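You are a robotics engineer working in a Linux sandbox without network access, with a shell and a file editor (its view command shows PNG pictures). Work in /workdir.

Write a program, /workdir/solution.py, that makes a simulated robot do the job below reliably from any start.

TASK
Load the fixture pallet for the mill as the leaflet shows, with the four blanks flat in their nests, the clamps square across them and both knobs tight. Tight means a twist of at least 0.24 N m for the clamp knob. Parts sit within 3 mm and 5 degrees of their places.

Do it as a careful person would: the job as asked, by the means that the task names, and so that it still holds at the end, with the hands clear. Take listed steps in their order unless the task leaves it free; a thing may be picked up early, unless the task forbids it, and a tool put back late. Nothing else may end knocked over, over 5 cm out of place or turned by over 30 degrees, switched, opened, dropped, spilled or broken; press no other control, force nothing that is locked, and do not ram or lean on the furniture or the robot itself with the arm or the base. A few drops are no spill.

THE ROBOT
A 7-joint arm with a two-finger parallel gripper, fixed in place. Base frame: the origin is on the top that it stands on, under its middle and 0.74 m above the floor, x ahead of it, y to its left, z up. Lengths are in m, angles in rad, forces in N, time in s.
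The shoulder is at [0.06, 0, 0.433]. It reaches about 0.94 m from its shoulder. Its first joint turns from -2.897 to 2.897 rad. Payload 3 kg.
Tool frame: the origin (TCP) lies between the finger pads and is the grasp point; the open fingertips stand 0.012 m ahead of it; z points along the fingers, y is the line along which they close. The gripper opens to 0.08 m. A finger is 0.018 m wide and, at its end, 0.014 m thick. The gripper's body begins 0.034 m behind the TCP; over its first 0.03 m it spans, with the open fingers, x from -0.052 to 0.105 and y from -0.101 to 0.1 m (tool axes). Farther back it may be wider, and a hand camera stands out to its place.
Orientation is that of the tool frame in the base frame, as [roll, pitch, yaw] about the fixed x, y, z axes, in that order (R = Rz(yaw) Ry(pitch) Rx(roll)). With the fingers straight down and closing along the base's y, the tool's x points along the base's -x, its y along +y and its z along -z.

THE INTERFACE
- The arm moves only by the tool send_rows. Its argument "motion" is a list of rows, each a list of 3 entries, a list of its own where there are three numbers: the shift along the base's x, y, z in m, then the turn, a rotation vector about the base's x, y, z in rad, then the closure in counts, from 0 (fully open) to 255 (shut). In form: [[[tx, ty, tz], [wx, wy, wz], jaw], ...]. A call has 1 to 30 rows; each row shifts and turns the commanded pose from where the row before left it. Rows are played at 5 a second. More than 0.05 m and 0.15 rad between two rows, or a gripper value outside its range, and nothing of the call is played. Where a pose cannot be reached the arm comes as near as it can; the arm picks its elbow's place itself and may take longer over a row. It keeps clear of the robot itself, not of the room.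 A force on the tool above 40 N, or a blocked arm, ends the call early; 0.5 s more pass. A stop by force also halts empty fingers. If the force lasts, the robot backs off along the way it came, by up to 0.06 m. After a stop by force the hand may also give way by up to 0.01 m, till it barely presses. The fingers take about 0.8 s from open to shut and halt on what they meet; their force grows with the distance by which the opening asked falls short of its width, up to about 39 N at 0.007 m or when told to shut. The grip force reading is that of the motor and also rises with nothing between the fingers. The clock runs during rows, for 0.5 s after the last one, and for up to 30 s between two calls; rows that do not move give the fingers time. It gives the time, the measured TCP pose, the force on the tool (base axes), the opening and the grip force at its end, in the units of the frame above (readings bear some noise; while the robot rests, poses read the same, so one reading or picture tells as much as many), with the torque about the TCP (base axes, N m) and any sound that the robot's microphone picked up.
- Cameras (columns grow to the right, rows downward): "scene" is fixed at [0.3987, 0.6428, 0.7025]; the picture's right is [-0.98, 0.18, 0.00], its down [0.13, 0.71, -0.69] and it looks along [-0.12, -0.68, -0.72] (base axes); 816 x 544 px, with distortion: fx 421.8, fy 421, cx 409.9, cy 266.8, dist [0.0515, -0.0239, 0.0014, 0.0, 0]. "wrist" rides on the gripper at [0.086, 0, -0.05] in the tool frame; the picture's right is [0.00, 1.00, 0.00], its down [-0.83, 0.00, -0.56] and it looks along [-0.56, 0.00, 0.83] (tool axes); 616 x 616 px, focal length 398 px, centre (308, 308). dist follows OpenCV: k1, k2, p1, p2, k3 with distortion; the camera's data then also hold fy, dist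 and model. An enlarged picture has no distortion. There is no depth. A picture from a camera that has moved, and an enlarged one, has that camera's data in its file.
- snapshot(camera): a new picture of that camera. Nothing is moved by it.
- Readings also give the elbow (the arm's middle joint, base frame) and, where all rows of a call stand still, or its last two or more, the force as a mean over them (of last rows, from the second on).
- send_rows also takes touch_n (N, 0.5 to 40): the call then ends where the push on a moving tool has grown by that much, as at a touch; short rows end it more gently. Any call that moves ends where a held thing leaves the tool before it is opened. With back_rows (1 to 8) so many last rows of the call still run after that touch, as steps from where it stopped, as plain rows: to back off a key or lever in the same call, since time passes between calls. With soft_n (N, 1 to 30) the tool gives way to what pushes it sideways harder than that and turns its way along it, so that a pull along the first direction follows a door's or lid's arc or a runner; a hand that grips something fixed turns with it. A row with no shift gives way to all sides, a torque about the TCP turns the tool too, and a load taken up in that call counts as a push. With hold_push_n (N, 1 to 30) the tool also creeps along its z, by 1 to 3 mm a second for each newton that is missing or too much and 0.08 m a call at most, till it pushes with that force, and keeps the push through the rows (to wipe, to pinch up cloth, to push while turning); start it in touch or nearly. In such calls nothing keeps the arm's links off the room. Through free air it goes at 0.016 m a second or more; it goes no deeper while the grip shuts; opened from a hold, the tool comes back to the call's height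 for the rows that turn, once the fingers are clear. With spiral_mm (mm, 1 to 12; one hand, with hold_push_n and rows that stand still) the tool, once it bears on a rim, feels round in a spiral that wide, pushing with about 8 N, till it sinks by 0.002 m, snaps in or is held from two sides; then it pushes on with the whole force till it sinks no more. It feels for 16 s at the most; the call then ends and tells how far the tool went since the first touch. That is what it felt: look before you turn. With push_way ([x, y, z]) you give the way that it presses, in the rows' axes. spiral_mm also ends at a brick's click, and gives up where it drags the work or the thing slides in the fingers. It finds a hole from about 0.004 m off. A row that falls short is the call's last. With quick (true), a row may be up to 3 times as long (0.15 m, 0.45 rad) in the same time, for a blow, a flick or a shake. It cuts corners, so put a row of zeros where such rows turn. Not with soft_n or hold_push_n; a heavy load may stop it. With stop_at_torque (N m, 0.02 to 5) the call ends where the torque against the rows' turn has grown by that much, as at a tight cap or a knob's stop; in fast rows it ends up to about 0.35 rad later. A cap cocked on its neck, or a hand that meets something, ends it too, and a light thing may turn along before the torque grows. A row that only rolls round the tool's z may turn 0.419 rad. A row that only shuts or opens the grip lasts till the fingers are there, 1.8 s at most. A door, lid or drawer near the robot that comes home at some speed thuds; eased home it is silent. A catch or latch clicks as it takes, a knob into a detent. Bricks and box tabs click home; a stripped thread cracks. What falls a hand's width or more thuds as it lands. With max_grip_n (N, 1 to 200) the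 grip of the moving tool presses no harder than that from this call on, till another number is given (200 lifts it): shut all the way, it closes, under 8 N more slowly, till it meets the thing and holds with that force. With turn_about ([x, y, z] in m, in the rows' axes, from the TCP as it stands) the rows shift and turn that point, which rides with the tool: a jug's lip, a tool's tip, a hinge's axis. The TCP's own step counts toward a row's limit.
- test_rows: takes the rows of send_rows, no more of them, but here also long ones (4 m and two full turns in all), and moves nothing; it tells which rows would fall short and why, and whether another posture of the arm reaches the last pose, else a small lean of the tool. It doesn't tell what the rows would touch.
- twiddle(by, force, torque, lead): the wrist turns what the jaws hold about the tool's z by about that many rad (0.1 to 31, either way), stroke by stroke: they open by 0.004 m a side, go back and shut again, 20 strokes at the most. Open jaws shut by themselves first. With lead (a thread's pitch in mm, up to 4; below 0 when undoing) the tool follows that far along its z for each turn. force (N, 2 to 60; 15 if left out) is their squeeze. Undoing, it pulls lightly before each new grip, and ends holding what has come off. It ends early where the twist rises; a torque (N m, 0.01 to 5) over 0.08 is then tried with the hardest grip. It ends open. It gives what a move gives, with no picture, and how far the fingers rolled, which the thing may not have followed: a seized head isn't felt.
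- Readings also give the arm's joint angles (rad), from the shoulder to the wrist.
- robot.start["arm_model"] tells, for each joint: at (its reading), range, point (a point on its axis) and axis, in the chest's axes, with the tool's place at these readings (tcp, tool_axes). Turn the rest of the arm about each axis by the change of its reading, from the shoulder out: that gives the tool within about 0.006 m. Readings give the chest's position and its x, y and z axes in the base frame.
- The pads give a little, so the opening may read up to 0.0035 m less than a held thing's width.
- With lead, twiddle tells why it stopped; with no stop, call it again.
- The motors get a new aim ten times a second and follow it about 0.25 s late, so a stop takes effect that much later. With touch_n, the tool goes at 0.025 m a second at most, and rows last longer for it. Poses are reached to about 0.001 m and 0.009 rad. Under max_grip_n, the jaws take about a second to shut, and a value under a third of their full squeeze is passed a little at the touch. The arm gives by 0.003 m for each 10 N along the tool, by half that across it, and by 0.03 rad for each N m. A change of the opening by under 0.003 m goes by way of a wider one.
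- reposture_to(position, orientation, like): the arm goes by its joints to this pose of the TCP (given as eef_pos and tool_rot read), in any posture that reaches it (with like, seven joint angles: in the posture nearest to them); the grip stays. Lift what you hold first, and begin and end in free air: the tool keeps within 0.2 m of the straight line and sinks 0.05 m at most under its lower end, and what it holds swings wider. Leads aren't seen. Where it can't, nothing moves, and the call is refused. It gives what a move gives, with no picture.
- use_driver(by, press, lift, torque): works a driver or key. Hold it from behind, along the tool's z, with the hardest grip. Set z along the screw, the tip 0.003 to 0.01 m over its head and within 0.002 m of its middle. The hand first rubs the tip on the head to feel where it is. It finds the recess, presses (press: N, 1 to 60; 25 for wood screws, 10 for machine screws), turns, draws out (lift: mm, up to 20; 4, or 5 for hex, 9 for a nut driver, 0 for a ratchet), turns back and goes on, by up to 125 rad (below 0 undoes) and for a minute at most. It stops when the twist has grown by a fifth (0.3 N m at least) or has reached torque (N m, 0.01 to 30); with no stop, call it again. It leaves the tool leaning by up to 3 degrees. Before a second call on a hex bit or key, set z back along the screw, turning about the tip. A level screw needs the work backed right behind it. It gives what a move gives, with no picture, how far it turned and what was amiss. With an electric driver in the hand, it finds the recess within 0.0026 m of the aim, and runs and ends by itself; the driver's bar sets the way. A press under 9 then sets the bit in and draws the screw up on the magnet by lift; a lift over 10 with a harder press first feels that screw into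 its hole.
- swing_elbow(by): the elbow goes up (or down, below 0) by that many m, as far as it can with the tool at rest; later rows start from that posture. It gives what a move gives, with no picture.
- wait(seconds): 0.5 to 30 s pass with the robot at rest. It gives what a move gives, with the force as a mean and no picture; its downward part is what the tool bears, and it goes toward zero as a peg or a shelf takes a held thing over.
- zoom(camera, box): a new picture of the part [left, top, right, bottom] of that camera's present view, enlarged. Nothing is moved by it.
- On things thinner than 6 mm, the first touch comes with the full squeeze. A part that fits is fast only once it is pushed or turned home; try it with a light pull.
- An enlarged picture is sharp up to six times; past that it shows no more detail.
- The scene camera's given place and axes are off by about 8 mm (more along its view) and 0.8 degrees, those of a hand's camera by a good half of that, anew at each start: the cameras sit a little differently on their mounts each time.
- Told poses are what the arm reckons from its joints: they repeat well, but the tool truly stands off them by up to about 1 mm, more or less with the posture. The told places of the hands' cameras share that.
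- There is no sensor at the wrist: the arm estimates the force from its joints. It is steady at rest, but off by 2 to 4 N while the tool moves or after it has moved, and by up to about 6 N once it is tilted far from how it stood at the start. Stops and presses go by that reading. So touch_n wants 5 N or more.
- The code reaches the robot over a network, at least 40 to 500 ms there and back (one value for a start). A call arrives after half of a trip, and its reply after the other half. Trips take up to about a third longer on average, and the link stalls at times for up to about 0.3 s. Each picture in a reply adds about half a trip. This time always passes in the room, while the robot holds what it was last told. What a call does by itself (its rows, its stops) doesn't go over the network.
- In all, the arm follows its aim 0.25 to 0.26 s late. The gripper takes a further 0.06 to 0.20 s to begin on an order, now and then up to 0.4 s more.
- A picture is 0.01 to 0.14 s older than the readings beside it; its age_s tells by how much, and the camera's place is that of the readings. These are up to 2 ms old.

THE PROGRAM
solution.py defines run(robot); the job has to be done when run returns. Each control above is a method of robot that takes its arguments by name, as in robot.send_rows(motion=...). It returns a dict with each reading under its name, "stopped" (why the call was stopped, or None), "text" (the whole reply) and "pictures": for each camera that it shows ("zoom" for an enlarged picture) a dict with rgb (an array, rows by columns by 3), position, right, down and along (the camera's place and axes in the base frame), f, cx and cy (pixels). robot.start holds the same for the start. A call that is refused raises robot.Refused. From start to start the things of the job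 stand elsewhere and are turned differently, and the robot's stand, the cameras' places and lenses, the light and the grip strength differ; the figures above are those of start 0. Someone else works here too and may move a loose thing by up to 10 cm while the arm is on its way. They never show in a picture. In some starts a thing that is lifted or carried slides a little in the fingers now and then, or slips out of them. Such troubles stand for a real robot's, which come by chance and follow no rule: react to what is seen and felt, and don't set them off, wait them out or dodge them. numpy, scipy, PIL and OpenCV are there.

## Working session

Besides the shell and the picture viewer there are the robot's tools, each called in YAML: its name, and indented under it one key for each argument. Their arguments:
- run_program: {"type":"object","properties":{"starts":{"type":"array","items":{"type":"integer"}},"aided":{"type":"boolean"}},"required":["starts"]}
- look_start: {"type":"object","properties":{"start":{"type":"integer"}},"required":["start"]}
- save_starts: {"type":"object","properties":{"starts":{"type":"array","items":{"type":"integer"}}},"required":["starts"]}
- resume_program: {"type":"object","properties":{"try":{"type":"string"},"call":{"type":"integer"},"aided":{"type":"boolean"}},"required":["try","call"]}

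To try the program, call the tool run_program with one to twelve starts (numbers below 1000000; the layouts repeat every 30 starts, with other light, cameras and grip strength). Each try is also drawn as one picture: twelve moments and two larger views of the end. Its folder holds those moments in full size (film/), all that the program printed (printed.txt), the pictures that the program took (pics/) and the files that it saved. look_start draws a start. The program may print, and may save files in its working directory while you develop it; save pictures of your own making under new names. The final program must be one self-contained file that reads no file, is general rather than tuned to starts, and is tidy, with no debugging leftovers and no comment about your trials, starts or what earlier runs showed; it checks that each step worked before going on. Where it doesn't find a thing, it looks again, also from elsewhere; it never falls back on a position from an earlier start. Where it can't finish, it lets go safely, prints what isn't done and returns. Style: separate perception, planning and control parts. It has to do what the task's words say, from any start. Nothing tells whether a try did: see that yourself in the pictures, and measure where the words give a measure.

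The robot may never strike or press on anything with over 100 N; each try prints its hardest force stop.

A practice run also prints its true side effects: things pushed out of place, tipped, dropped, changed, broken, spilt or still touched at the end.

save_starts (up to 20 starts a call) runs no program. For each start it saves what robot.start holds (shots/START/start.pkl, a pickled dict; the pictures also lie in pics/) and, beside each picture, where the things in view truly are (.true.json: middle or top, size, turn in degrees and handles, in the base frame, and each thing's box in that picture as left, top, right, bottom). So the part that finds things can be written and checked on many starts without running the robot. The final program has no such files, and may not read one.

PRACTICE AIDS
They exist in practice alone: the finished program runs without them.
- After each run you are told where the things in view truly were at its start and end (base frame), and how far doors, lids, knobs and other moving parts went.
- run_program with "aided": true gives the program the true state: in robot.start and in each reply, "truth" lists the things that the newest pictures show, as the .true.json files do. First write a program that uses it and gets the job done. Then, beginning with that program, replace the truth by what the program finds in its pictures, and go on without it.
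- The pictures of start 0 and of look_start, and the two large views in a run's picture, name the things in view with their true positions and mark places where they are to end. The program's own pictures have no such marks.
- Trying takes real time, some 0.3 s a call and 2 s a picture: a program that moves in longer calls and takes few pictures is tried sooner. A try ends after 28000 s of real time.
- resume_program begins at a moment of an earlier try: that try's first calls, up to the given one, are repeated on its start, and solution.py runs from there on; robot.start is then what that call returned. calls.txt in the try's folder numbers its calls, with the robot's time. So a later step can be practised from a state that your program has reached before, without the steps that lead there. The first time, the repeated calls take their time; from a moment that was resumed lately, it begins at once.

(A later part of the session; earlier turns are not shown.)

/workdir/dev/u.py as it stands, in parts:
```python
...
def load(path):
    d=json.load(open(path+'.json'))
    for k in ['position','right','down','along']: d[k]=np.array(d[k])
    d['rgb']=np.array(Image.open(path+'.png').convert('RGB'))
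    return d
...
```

```bash
cd /workdir/dev; cat p3_planning.py p4_control.py
```

```text
# ======================================================================================
# Planning: what stands where, how to grip a part, and how to get there
# ======================================================================================

@dataclass(eq=False)
class Thing:
    kind: Kind
    pose: np.ndarray
    fitted: bool = False


@dataclass(eq=False)
class Seat:
    """A part's place in the pallet's frame (mm), and how far above it the part first meets its guide."""
    kind: Kind
    x: float
    y: float
    z: float
    lead_in: float
    yaw: float = 0.0
    thing: Thing = None

    def pose(self, pallet):
        return pallet @ level_pose(self.x * MM, self.y * MM, self.z * MM, self.yaw)


def leaflet_steps():
    """The seats of the leaflet's steps, in its order."""
    studs = (STUD_X, -STUD_X)
    return ([Seat(PIN, x, y, 6, 14) for x, y in CORNERS]
            + [Seat(NEST_BAR, 0, HOLE_Y, 20, 14), Seat(NEST_BAR, 0, -HOLE_Y, 20, 14, np.pi)]
            + [Seat(POST, 0, 0, 12, 8)]
            + [Seat(BLANK, x, 0, 32, 6, np.pi / 2) for x in NEST_X]
            + [Seat(CLAMP, x, 0, 44, STUD_TOP - 44) for x in studs]
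            + [Seat(COLLAR, x, 0, 58, STUD_TOP - 58) for x in studs]
            + [Seat(KNOB, x, 0, 68, STUD_TOP - 68) for x in studs])


class Bench:
    """What is known of the work place."""

    def __init__(self):
        self.pallet = None
        self.things = []
        self.leaflet = []       # as boxes

    @property
    def level(self):
        return self.pallet[2, 3] if self.pallet is not None else 0.0

    def loose(self, kind):
        return [thing for thing in self.things if thing.kind is kind and not thing.fitted]

    def boxes(self, but=None):
        boxes = placed(self.pallet, PALLET.boxes) if self.pallet is not None else []
        for thing in self.things:
            if thing is not but:
                boxes += placed(thing.pose, thing.kind.boxes)
        return boxes + self.leaflet

    def taken(self, kind, pose):
        """Whether a part at that pose would be inside something known, other than a pin in its rack."""
        rack = next(iter(self.loose(RACK)), None) if kind is PIN else None
        point = apply(pose, [(0, 0, 3 * MM)])
        return any(box_distance(box, point)[0] < 2 * MM for box in self.boxes(but=rack))

    def move_pallet(self, pose):
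        for thing in self.things:
            if thing.fitted:
                thing.pose = pose @ inverse(self.pallet) @ thing.pose
        self.pallet = pose


def stance(position, heading, tilt=0.0):
    """The tool with its fingers down, its camera looking toward the heading, the fingers tilted that way."""
    return level_pose(*position, heading) @ pose_of(turn=(0, np.pi - tilt, 0))


def bearing_of(point):
    return np.arctan2(point[1] - SHOULDER[1], point[0] - SHOULDER[0])


def bench_point(bearing, reach):
    return np.array([SHOULDER[0] + reach * np.cos(bearing), SHOULDER[1] + reach * np.sin(bearing), 0])


def standoff(tool, distance=0.06):
    """The tool drawn back along its fingers."""
    return shifted(tool, -distance * tool[:3, 2])


def heading_of(tool):
    return np.arctan2(-tool[0, 1], tool[1, 1])


def wrist_turn(tool):
    """The heading as the last joint has to give it, counted from straight away from the shoulder."""
    return wrap(heading_of(tool) - bearing_of(tool[:3, 3]) - 45 * DEG) + 45 * DEG


def viewpoint(point, distance, heading, tilt):
    """The tool's pose that has the point in the middle of the picture."""
    tool = stance((0, 0, 0), heading, tilt)
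    return shifted(tool, point - apply(tool @ NOMINAL_MOUNT, (0, 0, distance)))


def reach_margin(tool):
    """Roughly how far the pose is inside the arm's reach, in m."""
    flange = tool[:3, 3] - 0.207 * tool[:3, 2]
    outward = flange - SHOULDER
    outward -= (outward @ tool[:3, 2]) * tool[:3, 2]
    wrist = flange - 0.088 * outward / np.linalg.norm(outward) - SHOULDER
    turn = wrist_turn(tool)
    return min(0.719 - np.linalg.norm(wrist), np.linalg.norm(wrist[:2]) - 0.11,
               0.1 * (turn + 112 * DEG), 0.1 * (202 * DEG - turn))


def skin(boxes, spacing):
    """Points spread over the faces of the boxes."""
    points = []
    for centre, half in boxes:
        grid = np.array(list(product(*[np.linspace(-h, h, int(2 * h / spacing) + 2) for h in half])))
        points.append(apply(centre, grid[(np.abs(np.abs(grid) - half) < 1e-9).any(axis=1)]))
    return np.vstack(points)


BODY_SKIN = skin(HAND_BODY, 9 * MM)
OPEN_HAND_SKIN = np.vstack([BODY_SKIN, skin(finger_boxes(0.08), 12 * MM)])


def clearance(points, boxes, level=-np.inf):
    """The least distance from the points to the boxes and to the bench top at that level (0.05 m at most)."""
    middle = points.mean(axis=0, keepdims=True)
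    spread = np.linalg.norm(points - middle, axis=1).max()
    near = [box for box in boxes if box_distance(box, middle)[0] < spread + 0.05]
    return min([0.05, points[:, 2].min() - level] + [box_distance(box, points).min() for box in near])


@dataclass
class Handling:
    """How a kind is held: the fingertips' height over its underside, and where along it they may be (mm)."""
    tips: float
    play: float                 # the open fingers' gap on each side
    offsets: tuple = (0,)
    tilts: tuple = (0,)


HANDLING = {PIN: Handling(18.5, 5), NEST_BAR: Handling(4, 3, (0, 8, -8, 20, -20, 35, -35)),
            POST: Handling(22, 5), BLANK: Handling(3, 3, (28, -28, 36, -36, 44, -44), (0, 6, 11, 16)),
            CLAMP: Handling(3, 5), COLLAR: Handling(2, 5), KNOB: Handling(7, 5)}


@dataclass
class Grip:
    hold: np.ndarray            # the tool in the part's frame, once the fingers have shut
    skew: float                 # the turn by which the part comes into line as they shut
    opening: float              # of the fingers as they come and go
    cost: float

    def tool_at(self, pose):
        return pose @ level_pose(0, 0, 0, self.skew) @ self.hold


def grips(kind, offsets, tilts, skews=(0,)):
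    """Ways to grip a part from above, the fingers closing along its y."""
    handling = HANDLING[kind]
    headings = (0, np.pi) if kind.period > np.pi else (0,)
    plays = (handling.play, 1.7 if kind.period else 2.5)
    for heading, offset, tilt, skew, play in product(headings, offsets, tilts, skews, plays):
        lean = abs(tilt) * DEG
        height = handling.tips * MM + FINGERTIP * np.cos(lean) + 9 * MM * np.sin(lean)
        footprint = 18 * MM / np.cos(lean) + kind.height * np.tan(lean)
        opening = kind.width / np.cos(skew * DEG) + footprint * np.tan(abs(skew) * DEG) + 2 * play * MM
        if opening <= 0.08 and not (skew and offset):
            yield Grip(stance((offset * MM, 0, height), heading, tilt * DEG), skew * DEG, opening,
                       abs(offset) / 20 + abs(tilt) / 10 + abs(skew) / 5 + (play < handling.play))


def strain(bench, thing, tool, opening):
    """What it costs to have the open hand at that pose: near nothing with room all round, inf if it can't be."""
    margin = reach_margin(tool)
    if margin < 0.004:
        return np.inf
    boxes, body = bench.boxes(but=thing), apply(tool, BODY_SKIN)
    if clearance(body, [PLATFORM]) < 10 * MM:
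        return np.inf
    fingers = apply(tool, skin(finger_boxes(opening), 5 * MM))
    finger_room, body_room = clearance(fingers, boxes), clearance(body, boxes, bench.level)
    if min(finger_room, body_room) < -1 * MM:
        return np.inf
    return (4 * np.exp(-finger_room / (2 * MM)) + 4 * np.exp(-body_room / (4 * MM)) + 4 * np.exp(-margin / 0.02)
            + abs(wrist_turn(tool)) / np.pi)


@dataclass
class Move:
    """A part taken with a grip and put down at a goal."""
    thing: Thing
    start: np.ndarray           # the part's pose, turned as the grip takes it
    grip: Grip
    cost: float
    goal: np.ndarray = None

    @property
    def pick(self):
        return self.grip.tool_at(self.start)


def ranked(moves):
    return sorted((move for move in moves if np.isfinite(move.cost)), key=lambda move: move.cost)


def picks(bench, thing, choices):
    """The ways to take a part with one of the grips, the best first."""
    return ranked(Move(thing, start, grip, grip.cost + strain(bench, thing, grip.tool_at(start), grip.opening))
                  for grip in choices for start in alike(thing.pose, thing.kind.period))


def moves_to_seat(bench, thing, seat):
    """Ways to take a part straight to its seat, the best first."""
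    kind, handling = thing.kind, HANDLING[thing.kind]
    moves = []
    for grip in grips(kind, handling.offsets, handling.tilts):
        takes = picks(bench, thing, [grip])
        for goal in alike(seat.pose(bench.pallet), kind.period) if takes else ():
            put = goal @ grip.hold
            cost = strain(bench, thing, put, grip.opening)
            moves += [replace(take, goal=goal, cost=take.cost + cost + abs(wrist_turn(put) - wrist_turn(take.pick)) / 6)
                      for take in takes]
    return ranked(moves)


def awkward_picks(bench, thing):
    """Ways to get hold of a part that lies where no square grip reaches it, the best first."""
    kind = thing.kind
    far = min(kind.size[0] / 2 - 14, 44) if kind.period else 0
    return picks(bench, thing, grips(kind, sorted({0, far, -far}), (0, -15, -25, -35, -43, 15, 25),
                                     (0, 15, -15, 28, -28, 40, -40) if kind is CLAMP else (0,)))


def resting_place(bench, thing, hold, opening, points, room):
    """Where on the bare mat to put a part down so that it is easy to take again; None if nowhere."""
    reach = np.linalg.norm(points[:, :2] - SHOULDER[:2], axis=1)
    merit = np.minimum(room, thing.kind.length / 2 + 0.05) - np.maximum(np.abs(reach - 0.42) - 0.08, 0)
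    merit -= 0.03 * np.linalg.norm(points - thing.pose[:3, 3], axis=1)
    merit[room < thing.kind.width / 2 + 0.02] = -np.inf
    places = []
    while len(places) < 100 and np.isfinite(merit.max()):
        spot = points[merit.argmax()]
        for pose in alike(level_pose(*spot), 0):
            body = clearance(apply(pose, skin(thing.kind.boxes, 12 * MM)), bench.boxes(but=thing))
            if body > 10 * MM:
                places.append((strain(bench, thing, pose @ hold, opening) - 100 * merit.max() - 30 * body, pose))
        merit[np.linalg.norm(points - spot, axis=1) < 0.05] = -np.inf
    cost, pose = min(places, key=lambda place: place[0], default=(np.inf, None))
    return pose if np.isfinite(cost) else None


def overview(bench, point, distance):
    """The tool's pose for a picture from above, as near to straight over the point as there is room for."""
    reach = np.linalg.norm(point[:2] - SHOULDER[:2])
    tilt = np.interp(reach, (0.15, 0.35, 0.55, 0.85), (-50, -34, -28, 0)) * DEG
    for extra in np.arange(0, 0.25, 0.04):
        tool = viewpoint(point, distance + extra, bearing_of(point), tilt)
        if clearance(apply(tool, OPEN_HAND_SKIN), bench.boxes() + [PLATFORM]) > 25 * MM:
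            break
    return tool


def between(start, end, fractions):
    """Poses on the way between two, turning the way that the last joint allows."""
    swing = (wrist_turn(end) + bearing_of(end[:3, 3])) - (wrist_turn(start) + bearing_of(start[:3, 3]))
    rest = turn_between(start, level_pose(0, 0, 0, -swing) @ end)
    poses = []
    for fraction in fractions:
        pose = level_pose(0, 0, 0, swing * fraction) @ pose_of(turn=rest * fraction) @ start
        pose[:3, 3] = start[:3, 3] + fraction * (end[:3, 3] - start[:3, 3])
        poses.append(pose)
    return poses


def extent_of(start, end):
    """How far it is from one pose to the other, in m and rad."""
    tenth = between(start, end, [0.1])[0]
    return np.linalg.norm(end[:3, 3] - start[:3, 3]), 10 * np.linalg.norm(turn_between(start, tenth))


def at_height(tool, height):
    return shifted(tool, UP * max(0.0, height - tool[2, 3]))


def route(bench, start, end, held=None, load=None):
    """Waypoints from one pose to another: up, across where there is room, and down.

    `load` is the pose of the held thing in the tool's frame.
    """
    boxes = bench.boxes(but=held) + [PLATFORM]
    shape = np.vstack([BODY_SKIN, skin(finger_boxes(0.04), 12 * MM)]
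                      + ([apply(load, skin(held.kind.boxes, 12 * MM))] if held else []))
    best, best_room = None, -np.inf
    for height, inward in ((0.13, 0), (0.13, 0.08), (0.18, 0), (0.18, 0.08), (0.26, 0), (0.26, 0.1), (0.36, 0)):
        across = [at_height(start, height), at_height(end, height)]
        if inward:
            middle = between(*across, [0.5])[0]
            bearing = bearing_of(middle[:3, 3])
            away = np.sign(np.linalg.norm(middle[:2, 3] - SHOULDER[:2]) - 0.42)
            across.insert(1, shifted(middle, -away * inward * np.array([np.cos(bearing), np.sin(bearing), 0])))
        room = min(clearance(apply(pose, shape), boxes)
                   for first, second in zip(across, across[1:]) for pose in between(first, second, np.linspace(0, 1, 9)))
        if room > best_room:
            best, best_room = across + [end], room
        if room > 14 * MM:
            break
    return best


# ======================================================================================
# Control: rows for the arm, the fingers and the camera
# ======================================================================================

class Setback(Exception):
    """A try at a step went wrong; the step may be tried again."""


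class Missing(Setback):
    """A part is not where it should be, and has to be looked for round that place."""

    def __init__(self, thing, why):
        super().__init__(f'the {thing.kind.name} {why}')
        self.thing = thing


class Arm:
    """Sends rows, and keeps track of the pose last commanded (aim) and the pose last read (tool)."""
    ROW_SHIFT, ROW_TURN = 0.045, 0.14
    SHUT = 255

    def __init__(self, robot):
        self.robot, self.camera = robot, Camera()
        self.jaw = 0
        self._note(robot.start)
        self.aim = self.tool

    def _note(self, reply):
        self.tool = pose_of(reply['eef_pos'], Rotation.from_euler('xyz', reply['tool_rot']).as_rotvec())
        self.opening, self.force = reply['grip_width'], np.array(reply['ft_force'])
        self.joints = np.array(reply['joint angles'])
        return reply

    def _rows(self, poses):
        return [[(end[:3, 3] - start[:3, 3]).tolist(), turn_between(start, end).tolist(), self.jaw]
                for start, end in zip([self.aim] + poses, poses)]

    def play(self, poses, **options):
        """Goes through the poses, a row each. Returns why it was stopped, or None."""
        for first in range(0, len(poses), 30):
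            part = poses[first:first + 30]
            reply = self._note(self.robot.send_rows(motion=self._rows(part), **options))
            shift, turn = self.tool[:3, 3] - part[-1][:3, 3], turn_between(part[-1], self.tool)
            if reply['stopped'] or np.linalg.norm(shift) > 12 * MM or np.linalg.norm(turn) > 0.08:
                self.aim = self.tool
                return reply['stopped'] or 'fell short'
            if np.linalg.norm(shift) > 2.5 * MM or np.linalg.norm(turn) > 0.02:
                self.aim = self.tool
            else:
                self.aim = between(part[-1], self.tool, [0.35])[0]
        return None

    def glide(self, waypoints, pace=1.0, **options):
        """Goes straight from waypoint to waypoint, easing in and out of each."""
        poses = []
        for start, end in zip([self.aim] + waypoints, waypoints):
            shift, turn = extent_of(start, end)
            if shift < 1e-5 and turn < 1e-4:
                continue
            rows = int(np.ceil(max(shift / self.ROW_SHIFT, turn / self.ROW_TURN) / pace))
            steps = np.r_[0.3, 0.7, np.ones(rows - 1), 0.6, 0.25] if rows > 1 else np.ones(2)
            poses += between(start, end, np.cumsum(steps) / steps.sum())
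        return self.play(poses + [waypoints[-1]], **options)

    def creep(self, end, step, touch):
        """Goes slowly in a straight line and stops at a touch of so many newtons."""
        rows = max(1, int(np.ceil(extent_of(self.aim, end)[0] / step)))
        return self.play(between(self.aim, end, np.arange(1, rows + 1) / rows), touch_n=touch)

    def feel_in(self, push, spiral):
        """Presses down and feels round for the hole that the held part just misses."""
        self.call('send_rows', motion=self._rows([self.aim] * 2), hold_push_n=push, spiral_mm=spiral,
                  push_way=[0, 0, -1])

    def settle(self, end, within=0.6 * MM):
        """Takes up what is left of the error at a pose in free air."""
        for _ in range(3):
            if (np.linalg.norm(end[:2, 3] - self.tool[:2, 3]) < within
                    and np.linalg.norm(turn_between(self.tool, end)) < 0.007):
                return
            self.aim = between(self.aim, self.tool, [0.6])[0]
            self.play([end, end])

    def can_follow(self, waypoints):
        poses = [pose for start, end in zip([self.aim] + waypoints, waypoints)
                 for pose in between(start, end, np.linspace(0, 1, int(extent_of(start, end)[1] / 1.0) + 2)[1:])]
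        try:
            return not self.robot.test_rows(motion=self._rows(poses)).get('would fall short')
        except self.robot.Refused:
            return False

    def set_opening(self, opening):
        """Sets the fingers for the rows to come."""
        self.jaw = int(np.clip(round(self.SHUT * (1 - opening / 0.08)), 0, self.SHUT))

    def work_fingers(self, opening):
        """Opens or shuts the fingers with the arm at rest."""
        self.set_opening(opening)
        self._note(self.robot.send_rows(motion=self._rows([self.aim] * 3)))

    def call(self, control, **arguments):
        """Runs one of the robot's own routines, which leaves the hand wherever it ends."""
        reply = self._note(getattr(self.robot, control)(**arguments))
        self.aim = self.tool
        return reply

    def look(self):
        return View(self.camera, self.robot.snapshot(camera='wrist')['pictures']['wrist'], self.tool, self.opening)


class Handler:
    """Takes parts, carries them and puts them in, and checks each of these by sight and touch."""
    TIGHT = 0.4             # N m, well over the 0.24 N m asked for
    THREAD_LEAD = 1.25      # mm

    def __init__(self, arm, bench):
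        self.arm, self.bench = arm, bench
        self.held = None        # the thing in the fingers,
        self.load = None        # its pose in the tool's frame,
        self.grip = None        # and how it was taken

    def travel(self, end):
        """Moves through free air."""
        stopped = self.arm.glide(route(self.bench, self.arm.tool, end, self.held, self.load), 0.7 if self.held else 1.0)
        self.check_hold()
        if stopped:
            raise Setback(f'the arm was stopped on its way: {stopped}')

    def look_down_on(self, point, distance):
        if not self.held:
            self.arm.set_opening(0.08)
        self.travel(overview(self.bench, point, distance))
        return self.arm.look()

    def check_hold(self):
        """Follows the held part, and raises Missing if the fingers no longer stand at its width."""
        if self.held:
            self.held.pose = self.arm.tool @ self.load
            if not -4.5 * MM < self.arm.opening - self.held.kind.width < 2.5 * MM:
                raise Missing(self.release(), 'is not in the fingers')

    def release(self):
        """Opens the fingers and draws them back."""
        arm, thing, self.held = self.arm, self.held, None
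        arm.work_fingers(max(self.grip.opening, arm.opening))
        arm.glide([standoff(arm.aim)], 0.4)
        return thing

    def pick(self, move):
        """Grips the part where a close picture shows it, and lifts it clear."""
        arm, thing, kind = self.arm, move.thing, move.thing.kind
        others = self.bench.boxes(but=thing)
        arm.set_opening(move.grip.opening)
        self.travel(standoff(move.pick))
        fit = fit_level(arm.look(), kind, move.start, 5, others)
        if fit.support < SEEN or abs(wrap(yaw_of(fit.pose) - yaw_of(move.start))) > 15 * DEG:
            raise Missing(thing, 'is not where it was')
        pick = move.grip.tool_at(fit.pose)
        near = standoff(pick, kind.height - HANDLING[kind].tips * MM + 5 * MM)
        self.grip = move.grip
        if not arm.glide([near], 0.4):
            arm.settle(near)
            arm.creep(pick, 3 * MM, 8)
        if np.linalg.norm(arm.tool[:3, 3] - pick[:3, 3]) > 2.5 * MM:
            self.release()
            raise Missing(thing, 'could not be reached by the fingers')
        arm.work_fingers(0)
        self.held, self.load = thing, inverse(arm.tool) @ fit.pose @ level_pose(0, 0, 0, move.grip.skew)
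        self.check_hold()
        reach = 10 if move.grip.skew else 3
        fit = fit_pose(arm.look(), kind, thing.pose, (reach, 2, 0, 0, 0, 2 if kind.period else 0), hiders=others)
        if fit.support < SEEN:
            raise Missing(self.release(), 'is not between the fingers as it should be')
        self.load = inverse(arm.tool) @ fit.pose
        arm.glide([shifted(arm.aim, 0.03 * UP)], 0.2)
        self.check_hold()

    def measure_load(self):
        """Sees how the part sits in the fingers by now. Returns the picture."""
        view, kind = self.arm.look(), self.held.kind
        yaw = 0.5 if kind.period else 0
        fit = fit_pose(view, kind, view.tool @ self.load, (3, 0, 8, 0, 3, 0), (0.7, 0.5, 3, 0.3, 1.5, yaw),
                       self.bench.boxes(but=self.held))
        if fit.support < SEEN:
            raise Setback(f'the {kind.name} sits askew in the fingers')
        self.held.pose, self.load = fit.pose, inverse(view.tool) @ fit.pose
        return view

    def line_up(self, seat, goal):
        """Brings the part just over its guide. Returns the tool's pose at which the part will be home."""
        arm, bench = self.arm, self.bench
        lead_in = seat.lead_in * MM
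        self.travel(shifted(goal, (lead_in + 0.02) * UP) @ inverse(self.load))
        view = self.measure_load()
        parts = [box for thing in bench.things for box in placed(thing.pose, thing.kind.boxes)]
        pallet = fit_pose(view, PALLET, bench.pallet, (2, 2, 0, 0, 0, 0), (0.3, 0.3, 0, 0, 0, 0), parts)
        if pallet.samples > 60 and pallet.support < 0.2:
            raise Setback('the pallet is not where it was')
        home = pallet.pose @ inverse(bench.pallet) @ goal @ inverse(self.load)
        entry = shifted(home, (lead_in + 4 * MM) * UP)
        arm.glide([entry], 0.3)
        arm.settle(entry)
        self.check_hold()
        return home

    def height_left(self, home, goal):
        """How far the part still is over its goal: by the hand's pose, and by a picture where that is in doubt."""
        self.check_hold()
        if abs(self.arm.tool[2, 3] - home[2, 3]) > 1.2 * MM:
            self.measure_load()
        return self.held.pose[2, 3] - goal[2, 3]

    def insert(self, seat, goal):
        """Lowers the part into its seat till it bears there."""
        arm = self.arm
        for _ in range(3):
            home = self.line_up(seat, goal)
            past_home = shifted(home, -4 * MM * UP)
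            arm.creep(past_home, 1.2 * MM, 10)
            left = self.height_left(home, goal)
            if left > 1.5 * MM:
                arm.feel_in(12, 3)
                arm.creep(shifted(arm.aim, (past_home[2, 3] - arm.aim[2, 3]) * UP), 1.2 * MM, 10)
                left = self.height_left(home, goal)
            if abs(left) < 1.5 * MM:
                return
            arm.glide([shifted(arm.aim, (seat.lead_in * MM + 0.01) * UP)], 0.2)
            self.check_hold()
        raise Setback(f'the {seat.kind.name} does not go into its place')

    def screw_on(self, seat, goal):
        """Sets the knob on its stud and turns it down till it is tight."""
        arm = self.arm
        home = self.line_up(seat, goal)
        arm.creep(home, 0.7 * MM, 7)
        self.check_hold()
        self.load = None
        knob, self.held = self.held, None
        knob.pose = goal
        for _ in range(6):
            reply = arm.call('twiddle', by=31, lead=self.THREAD_LEAD, torque=self.TIGHT)
            arm.set_opening(arm.opening)
            if reply['stopped']:
                break
        self.held = knob
        if 'torque asked for' not in (reply['stopped'] or '') or arm.tool[2, 3] - home[2, 3] > 3 * MM:
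            raise Missing(self.release(), 'did not screw down tight')

    def free_ground(self):
        """Looks for bare mat within easy reach."""
        bearing = bearing_of(self.bench.pallet[:3, 3]) - 25 * DEG
        return bare_mat(self.look_down_on(bench_point(bearing, 0.4), 0.45), self.bench.level)

    def set_down(self, ground):
        """Puts the held part down on the mat."""
        arm = self.arm
        goal = resting_place(self.bench, self.held, inverse(self.load), self.grip.opening, *ground)
        if goal is None:
            raise Setback(f'there is no room to put the {self.held.kind.name} down')
        self.travel(shifted(goal, 0.015 * UP) @ inverse(self.load))
        arm.creep(shifted(goal, -4 * MM * UP) @ inverse(self.load), 1.2 * MM, 7)
        self.check_hold()
        self.held.pose = goal
        return self.release()
```

```bash
cd /workdir/dev; cat p5_job.py dbg.py build.sh resume.sh sum.sh
```

```text
# ======================================================================================
# The job: find everything, then go through the leaflet's steps
# ======================================================================================

STOCK = {RACK: 1, NEST_BAR: 2, CLAMP: 2, POST: 1, BLANK: 4, KNOB: 2, COLLAR: 2, PIN: 4}
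TRIES = 6


class Job:
    def __init__(self, robot):
        self.arm, self.bench = Arm(robot), Bench()
        self.handler = Handler(self.arm, self.bench)
        self.seats = leaflet_steps()
        self.lookouts = []      # points that, seen from above, cover the bench
        self.doubt = None       # where a part went missing

    # ---- finding things

    def survey(self):
        """Finds the pallet, calibrates the camera on it, and finds the leaflet and the parts."""
        arm, bench, handler = self.arm, self.bench, self.handler
        arm.glide([at_height(arm.aim, 0.42)])
        views, sightings = [], []
        for bearings in ((25, -10, -45), (-80,), (60, 95)):
            points = [bench_point(bearing * DEG, 0.45) for bearing in bearings]
            self.lookouts += points
            views += [handler.look_down_on(point, 0.56) for point in points]
            arm.camera.learn_mat(views)
            sightings = [(fit, view) for view in views for fit in find_parts(view, PALLET, 0, view.eye[:2, 3], 0.4)]
            if sightings:
                break
        else:
            raise Setback('the pallet was not found')
        pallet = max(sightings, key=lambda sighting: sighting[0].support)[0].pose
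        bench.pallet = max(alike(pallet, np.pi), key=lambda pose: pose[:2, 0] @ (pose[:2, 3] - SHOULDER[:2]))
        views.append(handler.look_down_on(bench.pallet[:3, 3], 0.5))
        bench.leaflet = find_leaflet(views, bench.pallet)
        close = []
        for x, distance, heading, tilt in ((0, 0.3, 0, -34), (-0.07, 0.22, 0, 5), (0.06, 0.25, 80, 0),
                                           (0.08, 0.24, -80, 0), (-0.08, 0.24, -80, -15)):
            handler.travel(viewpoint(apply(bench.pallet, (x, 0, 0.02)), distance,
                                     yaw_of(bench.pallet) + heading * DEG, tilt * DEG))
            close.append(arm.look())
        bench.pallet, misfit = calibrate(arm.camera, close + [views[-1]] + [view for _, view in sightings], bench.pallet)
        if misfit > 1.0:
            raise Setback('the pictures of the pallet do not agree')
        bench.leaflet = find_leaflet(views, bench.pallet)
        ends = [apply(bench.pallet, (x, 0, 0)) for x in (-0.3, 0.3)]
        self.lookouts += ends
        self.take_stock(views + [handler.look_down_on(point, 0.42) for point in ends])

    def take_stock(self, views):
        """Forgets the loose things that the pictures do not bear out, and adds those that they show."""
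        bench = self.bench
        for thing in list(bench.things):
            seeing = [view for view in views if view.frames(thing.kind, thing.pose)]
            if seeing and not thing.fitted and all(
                    fit_level(view, thing.kind, thing.pose, 2, bench.boxes(but=thing)).support < SEEN for view in seeing):
                bench.things.remove(thing)
        for kind, count in STOCK.items():
            def wanted():
                return sum(thing.kind is kind for thing in bench.things) < count

            for pose in self.sightings(kind, views) if wanted() else ():
                if wanted() and not bench.taken(kind, pose):
                    bench.things.append(Thing(kind, pose))

    def sightings(self, kind, views):
        """The poses at which the pictures show a kind, the surest first."""
        if kind is PIN:
            for rack in self.bench.loose(RACK):
                for view in [view for view in views if view.frames(RACK, rack.pose)][-1:]:
                    yield from find_pins(view, rack.pose)
        for floor, ground in ((TRAY_FLOOR, 'yellow'), (0, 'mat'))[kind is not BLANK:]:
            fits = [fit for view in views
                    for fit in find_parts(view, kind, self.bench.level + floor, view.eye[:2, 3], 0.45, ground)]
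            yield from (fit.pose for fit in sorted(fits, key=lambda fit: -fit.support))

    def look_for(self, kind):
        """Looks where something went missing, and all over the bench while no loose part of the kind is known."""
        if self.doubt is not None:
            self.take_stock([self.handler.look_down_on(self.doubt, 0.36)])
            self.doubt = None
        for point in self.lookouts:
            if not self.bench.loose(kind):
                self.take_stock([self.handler.look_down_on(point, 0.42)])
        if not self.bench.loose(kind):
            raise Setback(f'no loose {kind.name} was found')

    def recheck_pallet(self):
        bench = self.bench
        view = self.handler.look_down_on(bench.pallet[:3, 3], 0.36)
        fits = ([fit_level(view, PALLET, bench.pallet, 10)]
                + find_parts(view, PALLET, bench.level, bench.pallet[:2, 3], 0.12))
        fit = max(fits, key=lambda fit: fit.support)
        pose = min(alike(fit.pose, np.pi), key=lambda pose: abs(wrap(yaw_of(pose) - yaw_of(bench.pallet))))
        if fit.support > SEEN and apart(pose, bench.pallet) > 1 * MM:
            bench.move_pallet(pose)

    # ---- the steps

    def choose(self, moves):
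        """The best of the moves that the arm can carry out, or None."""
        tried = []
        for move in moves:
            if len(tried) < 30 and not any(np.allclose(move.pick, pick) for pick in tried):
                tried.append(move.pick)
                if self.arm.can_follow(route(self.bench, self.arm.tool, standoff(move.pick)) + [move.pick]):
                    return move
        return None

    def plan(self, seat):
        """A move that takes a part to the seat. One that lies awkwardly is first brought to a free spot."""
        bench, handler = self.bench, self.handler
        move = self.choose(ranked(move for thing in bench.loose(seat.kind) for move in moves_to_seat(bench, thing, seat)))
        if move:
            return move
        ground = handler.free_ground()
        move = self.choose(ranked(move for thing in bench.loose(seat.kind) for move in awkward_picks(bench, thing)))
        if not move:
            raise Setback(f'the {seat.kind.name} lies where the fingers cannot get at it')
        handler.pick(move)
        thing = handler.set_down(ground)
        move = self.choose(moves_to_seat(bench, thing, seat))
        if not move:
            raise Setback(f'no grip takes the {seat.kind.name} to its place')
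        return move

    def is_seated(self, view, seat, thing):
        kind = seat.kind
        goal = min(alike(seat.pose(self.bench.pallet), kind.period), key=lambda pose: np.abs(pose - thing.pose).sum())
        fit = fit_pose(view, kind, goal, (4, 4, 0, 0, 0, 4 if kind.period else 0), hiders=self.bench.boxes(but=thing))
        return (fit.support > SEEN and apart(fit.pose, goal) < 2.5 * MM
                and abs(wrap(yaw_of(fit.pose) - yaw_of(goal))) < 3.5 * DEG)

    def fit_part(self, seat):
        """One try at a step."""
        handler = self.handler
        if handler.held:
            handler.set_down(handler.free_ground())
            self.recheck_pallet()
        self.look_for(seat.kind)
        move = self.plan(seat)
        handler.pick(move)
        if seat.kind is KNOB:
            handler.screw_on(seat, move.goal)
        else:
            handler.insert(seat, move.goal)
        thing = handler.release()
        thing.pose = move.goal
        if not (self.is_seated(self.arm.look(), seat, thing)
                or self.is_seated(handler.look_down_on(move.goal[:3, 3], 0.2), seat, thing)):
            raise Missing(thing, 'is not in its place')
        thing.fitted, seat.thing = True, thing

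    def complete(self, seat):
        for _ in range(TRIES):
            try:
                return self.fit_part(seat)
            except Setback as setback:
                print(f'Setback: {setback}.')
                if isinstance(setback, Missing):
                    self.bench.things.remove(setback.thing)
                    self.doubt = setback.thing.pose[:3, 3] * (1, 1, 0)
        raise Setback(f'the {seat.kind.name} could not be fitted')

    def finish(self):
        """Lets go of anything held, takes the hand clear, and says what is not done."""
        arm, handler = self.arm, self.handler
        try:
            if handler.held:
                handler.set_down(handler.free_ground())
        except Setback:
            if handler.held:
                arm.creep(shifted(arm.aim, -(handler.held.pose[2, 3] + 5 * MM) * UP), 3 * MM, 7)
                handler.release()
        arm.glide([at_height(arm.aim, 0.22)])
        undone = Counter(seat.kind.name for seat in self.seats if not seat.thing)
        if undone:
            print('Not done: ' + ', '.join(f'{count} x {name}' for name, count in undone.items()) + '.')
        else:
            print('The pallet is loaded and both knobs are tight.')


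def run(robot):
    job = Job(robot)
    try:
        job.survey()
        for seat in job.seats:
            job.complete(seat)
    except (Setback, robot.Refused) as trouble:
        print(f'Giving up: {trouble}.')
    job.finish()


# ---------------- development logging (not part of the final program) ----------------
import pickle, time, traceback
np.set_printoptions(precision=2, suppress=True, linewidth=200)
LOG=[]; FITS=[]; NPIC=[0]
def ps(p): return '(%.1f %.1f %.1f; %.1f lean %.1f)'%(*p[:3,3]*1000,yaw_of(p)/DEG,lean_of(p)/DEG)
class Spy:
    def __init__(s,r): s._r=r; s.Refused=r.Refused; s.start=r.start; s.n=0; s.keep(r.start,'start',{})
    def keep(s,d,tag,kw):
        e={k:v for k,v in d.items() if k!='pictures'}; e['tag']=tag; e['kw']=kw; e['n']=s.n
        e['pictures']={c:{k:v for k,v in p.items() if k!='rgb'} for c,p in d.get('pictures',{}).items()}
        LOG.append(e)
    def __getattr__(s,name):
        def f(**kw):
            d=getattr(s._r,name)(**kw); s.n+=1; s.keep(d,name,kw)
            if d.get('pictures'): NPIC[0]+=1
            if name=='test_rows':
                if d.get('would fall short'): print('      [%d] test:'%s.n,d['would fall short'][:90])
            elif 'eef_pos' in d:
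                known=('t:','eef_pos','tool_rot','ft_force','moment','grip_width','finger_force','joint angles','elbow','chest','mean force','joints allow')
                extra=[l.replace('the force on the tool changed by as much as was asked','touch').split('; the commanded pose now')[0] for l in d['text'].split('\n') if not l.startswith(known)]
                o={k:v for k,v in kw.items() if k!='motion'}
                if extra or set(o)-{'touch_n'}: print('      [%d] t%.0f'%(s.n,d['t']),name,o,np.array(d['eef_pos'])*1000,'F',d['ft_force'],'M',d['moment'],'w%.1f'%(d['grip_width']*1000),extra)
            return d
        return f
_fit_pose=fit_pose
QUIET=[0]
def fit_pose(view,kind,guess,span,slack=None,hiders=()):
    f=_fit_pose(view,kind,guess,span,slack,hiders)
    if not QUIET[0]:
        d=inverse(guess)@f.pose
        print('    fit #%d'%view.n,kind.name,'d',d[:3,3]*1000,turn_between(np.eye(4),d)/DEG,'s%.2f n%d'%(f.support,f.samples))
        FITS.append(dict(n=view.n,kind=kind.name,guess=guess,pose=f.pose,span=span,slack=slack,hiders=list(hiders),mount=view.camera.mount,mat=view.camera.mat))
    return f
_look=Arm.look
def look(self):
    v=_look(self); v.n=NPIC[0]-1; return v
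Arm.look=look
def quiet(fn):
    def g(*a,**k):
        QUIET[0]+=1
        try: return fn(*a,**k)
        finally: QUIET[0]-=1
    return g
find_parts=quiet(find_parts); _cal=quiet(calibrate)
def calibrate(camera,views,pallet):
    p,m=_cal(camera,views,pallet); d=inverse(NOMINAL_MOUNT)@camera.mount
    print('calibrated',ps(p),'misfit %.2f'%m,d[:3,3]*1000,turn_between(np.eye(4),d)*1000,len(views)); return p,m
def after(cls,name,fn):
    old=getattr(cls,name)
    def g(self,*a,**k):
        r=old(self,*a,**k); fn(self,r,*a,**k); return r
    setattr(cls,name,g)
def before(cls,name,fn):
    old=getattr(cls,name)
    def g(self,*a,**k):
        fn(self,*a,**k); return old(self,*a,**k)
    setattr(cls,name,g)
def stock(s): return ' '.join('%s(%.0f,%.0f)'%(t.kind.name.split()[-1],*t.pose[:2,3]*1000) for t in s.bench.things if not t.fitted)
Job.take_stock=quiet(Job.take_stock)
after(Job,'take_stock',lambda s,r,v: print('stock #%d'%v[-1].n,stock(s)))
STATES={}
def dump(s,seat):
    b=s.bench; k=s.seats.index(seat)
    STATES[k]=dict(call=s.arm.robot.n,k=k,pallet=b.pallet,leaflet=b.leaflet,things=[(t.kind.name,t.pose,t.fitted) for t in b.things],mount=s.arm.camera.mount,mat=s.arm.camera.mat,lookouts=s.lookouts,jaw=s.arm.jaw)
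    print('== %d'%k,seat.kind.name,seat.x,seat.y,'call',s.arm.robot.n,'cpu %.0f'%time.process_time())
before(Job,'complete',dump)
before(Handler,'pick',lambda s,m: print('  pick',ps(m.start),'hold',m.grip.hold[:3,3]*1000,'turn %.0f tilt %.0f skew %.0f open %.0f cost %.1f'%(wrist_turn(m.pick)/DEG,np.arccos(-m.pick[2,2])/DEG,m.grip.skew/DEG,m.grip.opening*1000,m.cost),'put turn %.0f'%(wrist_turn(m.goal@m.grip.hold)/DEG) if m.goal is not None else 'RELAY'))
after(Handler,'pick',lambda s,r,m: print('    held w%.1f'%(s.arm.opening*1000),'load',s.load[:3,3]*1000,'q',s.arm.joints))
after(Handler,'height_left',lambda s,r,home,goal: print('    left %.1f'%(r*1000),(s.arm.tool[:3,3]-home[:3,3])*1000))
after(Handler,'set_down',lambda s,r,g: print('    set down',ps(r.pose)))
RESUME=None
def resume(job):
    st=RESUME; KINDS={k.name:k for k in globals().values() if isinstance(k,Kind)}; b=job.bench
    b.pallet=st['pallet']; b.leaflet=st['leaflet']; b.things=[Thing(KINDS[n],p,f) for n,p,f in st['things']]
    job.arm.camera.mount=st['mount']; job.arm.camera.mat=st['mat']; job.lookouts=st['lookouts']; job.arm.jaw=st['jaw']
    for seat in job.seats[:st['k']]: seat.thing=min((t for t in b.things if t.fitted and t.kind is seat.kind),key=lambda t: apart(t.pose,seat.pose(b.pallet)))
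_survey=Job.survey; _complete=Job.complete
Job.survey=lambda s: resume(s) if RESUME else _survey(s)
Job.complete=lambda s,seat: None if seat.thing else _complete(s,seat)
_run=run
def run(robot):
    try: _run(Spy(robot))
    except Exception: print(traceback.format_exc())
    finally:
        for n,o in (('log',LOG),('fits',FITS),('states',STATES)): pickle.dump(o,open(n+'.pkl','wb'))
        print('END cpu %.0f'%time.process_time())
#!/bin/bash
cd /workdir/dev; cat p1_geometry.py p2_perception.py p3_planning.py p4_control.py p5_job.py "$@" > ../solution.py; python3 -c "
import sys; sys.dont_write_bytecode=True; sys.path.insert(0,'/workdir'); import solution"
#!/bin/bash
# resume.sh run step [extra.py]: builds a solution that continues that run at that step
cd /workdir/dev; python3 - "$1" "$2" <<'P'
import pickle,sys
st=pickle.load(open(f'/workdir/runs/{sys.argv[1]}/states.pkl','rb'))[int(sys.argv[2])]
open('/tmp/resume.py','w').write(f'\nRESUME=pickle.loads({pickle.dumps(st)!r})\n'); print('call',st['call'])
P
./build.sh dbg.py /tmp/resume.py $3
#!/bin/bash
# short story of runs
for r in "$@"; do echo "## $r"; awk '/^== /{step=$2" "$3" "$4" call "$(NF-2)} /Setback|Giving|Not done|loaded and|Error|RELAY|spiral|slip|left the|thud|fell short/{print "  ["step"] " substr($0,1,230)}' $r/printed.txt; done
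```

```bash
cd /workdir; ls; ls runs | tail -20; cat dev/sep.py dev/stock.py dev/ov.py dev/mont.py; ls start0/pics; ls runs/011_start0 | head -20
```

```text
dev
m0.png
m1.png
m2.png
pics
runs
shots
solution.py
start0
001_start0
003_start0
004_start0
005_start0
006_start13
006_start2
006_start3
006_start8
007_start0
008_start0
009_start0
010_start0
011_start0
011_start1
011_start2
from stock import *
import collections
def measures(v,kind,pose,hiders):
    pts,n,found,w=match_edges(v,kind,pose,hiders,1.5)
    if len(pts)<12: return None
    px,sh=pixel_shifts(v,pose,pts); miss=np.abs(((found-px)*n).sum(1))
    c=0.03*w/(1-w+1e-9)
    facing=np.einsum('ij,ijk->ik',n,sh/np.linalg.norm(sh,axis=1,keepdims=True).clip(1e-9))
    def mn(a): return min(a@facing[:,k]**2/(facing[:,k]@facing[:,k]+1) for k in (0,1))
    if not hasattr(v,'noise'): v.noise=np.median(np.sqrt(np.linalg.norm(v._slopes[1.0],axis=2)))
    return [mn(w*(miss<1)), mn((c/(c+0.012))*(miss<1)), mn((c>3*v.noise)*(miss<1.0)), mn((c>4.5*v.noise)*(miss<1.0)), mn((c>3*v.noise)*(miss<1.4)),v.noise*100]
R=collections.defaultdict(lambda:([],[])); rng=np.random.default_rng(0)
for run in sys.argv[1:]:
    b,cam=state(run,0); V=mkviews(run,cam); F=pickle.load(open(run+'/fits.pkl','rb'))
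    for i,f in enumerate(F):
        kind=KINDS[f['kind']]; v=V[f['n']]
        if kind is PALLET: continue
        if 'start0' in run and f['n'] in (29,37,38,41,43): continue
        m=measures(v,kind,f['pose'],f['hiders'])
        if kind is NEST_BAR and f['span'][0]==5:
            o=[g for g in F if g['n']==f['n'] and g is not f][0]
            if measures(v,kind,o['pose'],o['hiders'])[0]>m[0]: continue
        if m: R[kind.name][0].append(m+[int(run[-1]),f['n']])
        for k in range(2):
            d=np.array([rng.choice([-1,1])*rng.uniform(12,25),0,0]) if k else np.r_[Rot.from_rotvec([0,0,rng.uniform(0,7)]).apply([rng.uniform(20,45),0,0])]
            g=fit_pose(v,kind,f['pose']@pose_of(d*MM),f['span'],f['slack'],f['hiders'])
            m=measures(v,kind,g.pose,f['hiders'])
            if m: R[kind.name][1].append(m+[int(run[-1]),f['n']])
np.set_printoptions(precision=2)
for k,(p,n) in R.items():
    p,n=np.array(p),np.array(n); print(k,len(p),len(n)); print('  pos min',p.min(0)[:6],'p10',np.percentile(p,10,axis=0)[:5],'worst',p[np.argsort(p[:,2])[:4]][:,[6,7,2]].tolist()); print('  neg max',n.max(0)[:6],'p90',np.percentile(n,90,axis=0)[:5])
import sys,time; sys.path.insert(0,'/workdir/dev')
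from u import *
exec(''.join(open(f'/workdir/dev/{f}').read() for f in ('p1_geometry.py','p2_perception.py','p3_planning.py','p4_control.py','p5_job.py')))
def mkviews(run,cam):
    out=[]
    for d in runpics(run):
        T=np.eye(4);T[:3,:3]=d['R'];T[:3,3]=d['p']; v=View(cam,d,T,d['w']); v.file=d['file']; out.append(v)
    return out
if __name__=='__main__':
  for run in sys.argv[1:]:
    cam=Camera(); V=mkviews(run,cam); cam.learn_mat(V[:3])
    if os.path.exists(run+'/fits.pkl'): cam.mount=pickle.load(open(run+'/fits.pkl','rb'))[-1]['mount']
    print(run,len(V))
    for kind in STOCK:
        for floor,ground in ((TRAY_FLOOR,'yellow'),(0,'mat'))[kind is not BLANK:]:
            t=time.time(); print(' ',kind.name,ground,' | '.join(' '.join('(%.0f,%.0f)%.0f,%.0f,%.0f'%(*f.pose[:2,3]*1000,f.support*100,top_share(v,kind,f.pose)*100,ground_share(v,kind,f.pose,ground)*100) for f in find_parts(v,kind,floor,v.eye[:2,3],0.45,ground)) for v in V[:4]+V[9:10]))
KINDS={k.name:k for k in list(globals().values()) if isinstance(k,Kind)}
def state(run,k):
    st=pickle.load(open(run+'/states.pkl','rb'))[k]; b=Bench()
    b.pallet=st['pallet']; b.leaflet=st['leaflet']; b.things=[Thing(KINDS[n],p,f) for n,p,f in st['things']]
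    cam=Camera(); cam.mount=st['mount']; cam.mat=st['mat']
    return b,cam
def ps(p): return '(%.1f %.1f %.1f; %.1f)'%(*p[:3,3]*1000,yaw_of(p)/DEG)
def drawbox(img,v,box,col=(255,0,255)):
    c,h=box; P=np.array(list(product(*[(-x,x) for x in h])))
    for i in range(8):
        for j in range(i):
            if bin(i^j).count('1')==1:
                pts=apply(c,np.linspace(P[i],P[j],60)); ok=apply(inverse(v.eye),pts)[:,2]>0.02
                for u,w in v.project(pts[ok]): 
                    if abs(u)<3000 and abs(w)<3000: cv2.circle(img,(int(u),int(w)),1,col,-1)
# usage: ov.py run out cols size fitidx...   overlays logged fits (magenta) and guesses (cyan) on crops
import sys
from tu import *
run=sys.argv[1]; cols=int(sys.argv[3]); S=int(sys.argv[4])
F=pickle.load(open(run+'/fits.pkl','rb')); cam=Camera(); cam.mount=F[0]['mount']; cam.mat=F[0]['mat']
KINDS={k.name:k for k in globals().values() if isinstance(k,Kind)}
P=runpics(run)
def view(n):
    d=P[n]; T=np.eye(4);T[:3,:3]=d['R'];T[:3,3]=d['p']; return View(cam,d,T,d['w'])
ims=[]
for a in sys.argv[5:]:
    n,name=a.split(':'); n=int(n)
    f=[x for x in F if x['n']==n and name in x['kind']][-1]; v=view(n); kind=KINDS[f['kind']]
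    px=v.project(apply(f['pose'],kind.edges[:,:3])).clip(0,615); c=(px.min(0)+px.max(0))/2; h=int(max(np.ptp(px,axis=0))/2+22); k=S/(2*h)
    M=np.array([[k,0,-k*(c[0]-h)],[0,k,-k*(c[1]-h)]])
    img=cv2.warpAffine(((v.rgb/255.)**0.6*255).astype(np.uint8),M,(S,S),flags=cv2.INTER_CUBIC)
    for pose,col in ((f['guess'],(0,255,255)),(f['pose'],(255,0,255))):
        pts,_=visible_edges(v,kind,pose,f['hiders'])
        for u,w in v.project(apply(pose,pts))@M[:,:2].T+M[:,2]: cv2.circle(img,(int(u*16),int(w*16)),14,col,-1,cv2.LINE_AA,4)
    cv2.putText(img,a,(5,20),0,0.6,(255,255,0),2); ims.append(img)
while len(ims)%cols: ims.append(ims[0]*0)
Image.fromarray(np.vstack([np.hstack(ims[i:i+cols]) for i in range(0,len(ims),cols)])).save(sys.argv[2])
import sys
from PIL import Image
out,cols,w=sys.argv[1],int(sys.argv[2]),int(sys.argv[3]); fs=sys.argv[4:]
ims=[Image.open(f).convert('RGB') for f in fs]
ims=[im.resize((w,int(im.height*w/im.width)),Image.LANCZOS) for im in ims]
h=max(i.height for i in ims)
W=Image.new('RGB',(w*cols,h*((len(ims)+cols-1)//cols)))
for k,im in enumerate(ims): W.paste(im,((k%cols)*w,(k//cols)*h))
W.save(out)
000_scene.json
000_scene.png
000_wrist.json
000_wrist.png
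calls.txt
film
film.png
fits.pkl
log.pkl
pics
printed.txt
solution.py
states.pkl
```

View /workdir/start0/pics/000_scene.png

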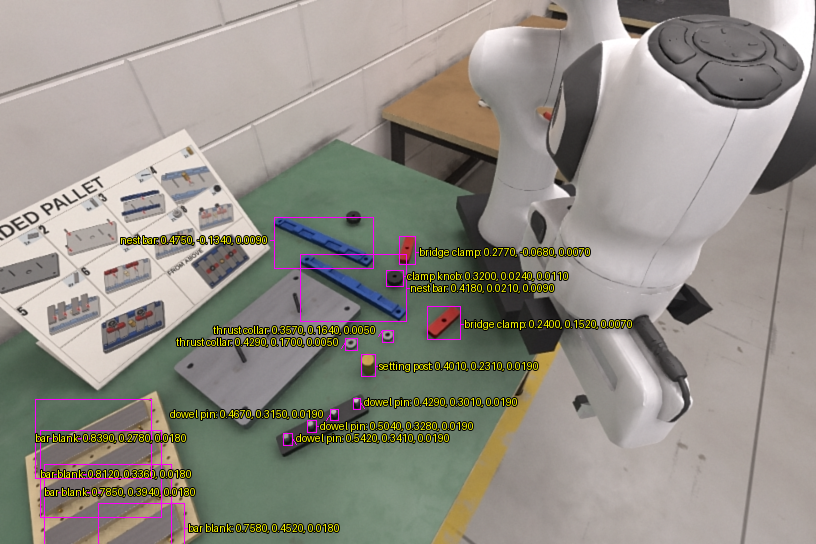

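```bash
cd /workdir; python3 - <<'P'
import pickle,numpy as np
np.set_printoptions(precision=1,suppress=True,linewidth=200)
for r in ('011_start0','011_start2'):
    L=pickle.load(open(f'runs/{r}/log.pkl','rb'))
    for i,e in enumerate(L):
        if e.get('stopped') and 'left the tool' in e['stopped']:
            print(r,i)
            for f in L[i-6:i+2]:
                if 'eef_pos' in f: print('   ',f['n'],f['tag'],'t%.1f'%f['t'],np.array(f['eef_pos'])*1000,'w%.1f'%(f['grip_width']*1000),f['finger_force'],len(f['kw'].get('motion',[])),(f.get('stopped') or '')[:40],f.get('sound'))
            print(e['text'][-400:])
P
```

```text
011_start0 51
    46 send_rows t115.4 [504.  327.3  49.6] w20.0 0.1 7  None
    47 send_rows t117.0 [504.  328.1  35.7] w20.0 0.0 5  None
    48 send_rows t118.5 [504.  328.   35.8] w9.0 38.4 3  None
    50 send_rows t120.9 [504.  327.2  65.2] w9.0 39.0 8  None
    51 send_rows t122.8 [504.2 326.7 125.5] w0.0 28.9 23 stopped in row 7: the held thing left th None
    52 send_rows t124.3 [504.2 326.6 125.5] w20.0 0.0 3  None
0.09, -0.13, -0.09]
grip_width: 0.0
finger_force: 28.9
joint angles: [0.92, 0.59, -0.251, 2.166, 0.339, 0.426, -0.199]
elbow: [0.2231, 0.18, 0.651]
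joints allow a turn about the tool's z of: [2.793, -4.363]
chest position: [-0.0001, 0.0, 0.4331]
chest axes: [[1.0, 0.0, 0.0], [0.0, 1.0, 0.0], [0.0, 0.0, 1.0]]
stopped in row 7: the held thing left the tool; the commanded pose is now the measured one
011_start0 66
    60 send_rows t138.4 [504.4 327.7  35.4] w20.0 0.2 5  None
    61 send_rows t139.9 [504.3 327.7  35.4] w9.0 38.6 3  None
    63 send_rows t142.3 [504.3 328.5  66.2] w9.0 39.4 8  None
    64 send_rows t147.4 [428.7  92.9  70.2] w9.0 39.6 23  None
    66 send_rows t149.8 [428.6  93.4  54.5] w0.0 29.8 6 stopped in row 6: the held thing left th None
    67 send_rows t151.2 [428.5  93.4  54.4] w20.0 0.0 3  None
 -0.16, -0.03]
grip_width: 0.0
finger_force: 29.8
joint angles: [0.316, 0.592, 0.065, 2.601, 0.644, -0.058, -0.539]
elbow: [0.2912, 0.0809, 0.6489]
joints allow a turn about the tool's z of: [3.142, -4.712]
chest position: [-0.0001, 0.0, 0.4331]
chest axes: [[1.0, 0.0, 0.0], [0.0, 1.0, 0.0], [0.0, 0.0, 1.0]]
stopped in row 6: the held thing left the tool; the commanded pose is now the measured one
011_start2 152
    146 send_rows t290.5 [ 479.5 -179.3   95. ] w33.8 0.1 14  None
    148 send_rows t292.6 [ 480.1 -178.9   55.1] w33.8 0.0 7  None
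    149 send_rows t294.6 [ 479.7 -179.1   34. ] w33.8 0.1 7  None
    150 send_rows t296.1 [ 479.7 -179.2   34.1] w23.3 35.6 3  None
    152 send_rows t298.6 [ 479.5 -179.6   64.1] w0.0 28.2 8 stopped in row 8: the held thing left th None
    153 send_rows t300.2 [ 479.5 -179.6   64.1] w34.1 0.0 3  None
 -0.09, 0.01]
grip_width: 0.0
finger_force: 28.2
joint angles: [-0.421, 0.609, 0.007, 2.436, -0.045, 0.093, 0.422]
elbow: [0.2871, -0.101, 0.6449]
joints allow a turn about the tool's z of: [2.618, -4.887]
chest position: [0.0001, 0.0001, 0.433]
chest axes: [[1.0, 0.0, 0.0], [0.0, 1.0, 0.0], [0.0, 0.0, 1.0]]
stopped in row 8: the held thing left the tool; the commanded pose is now the measured one
```

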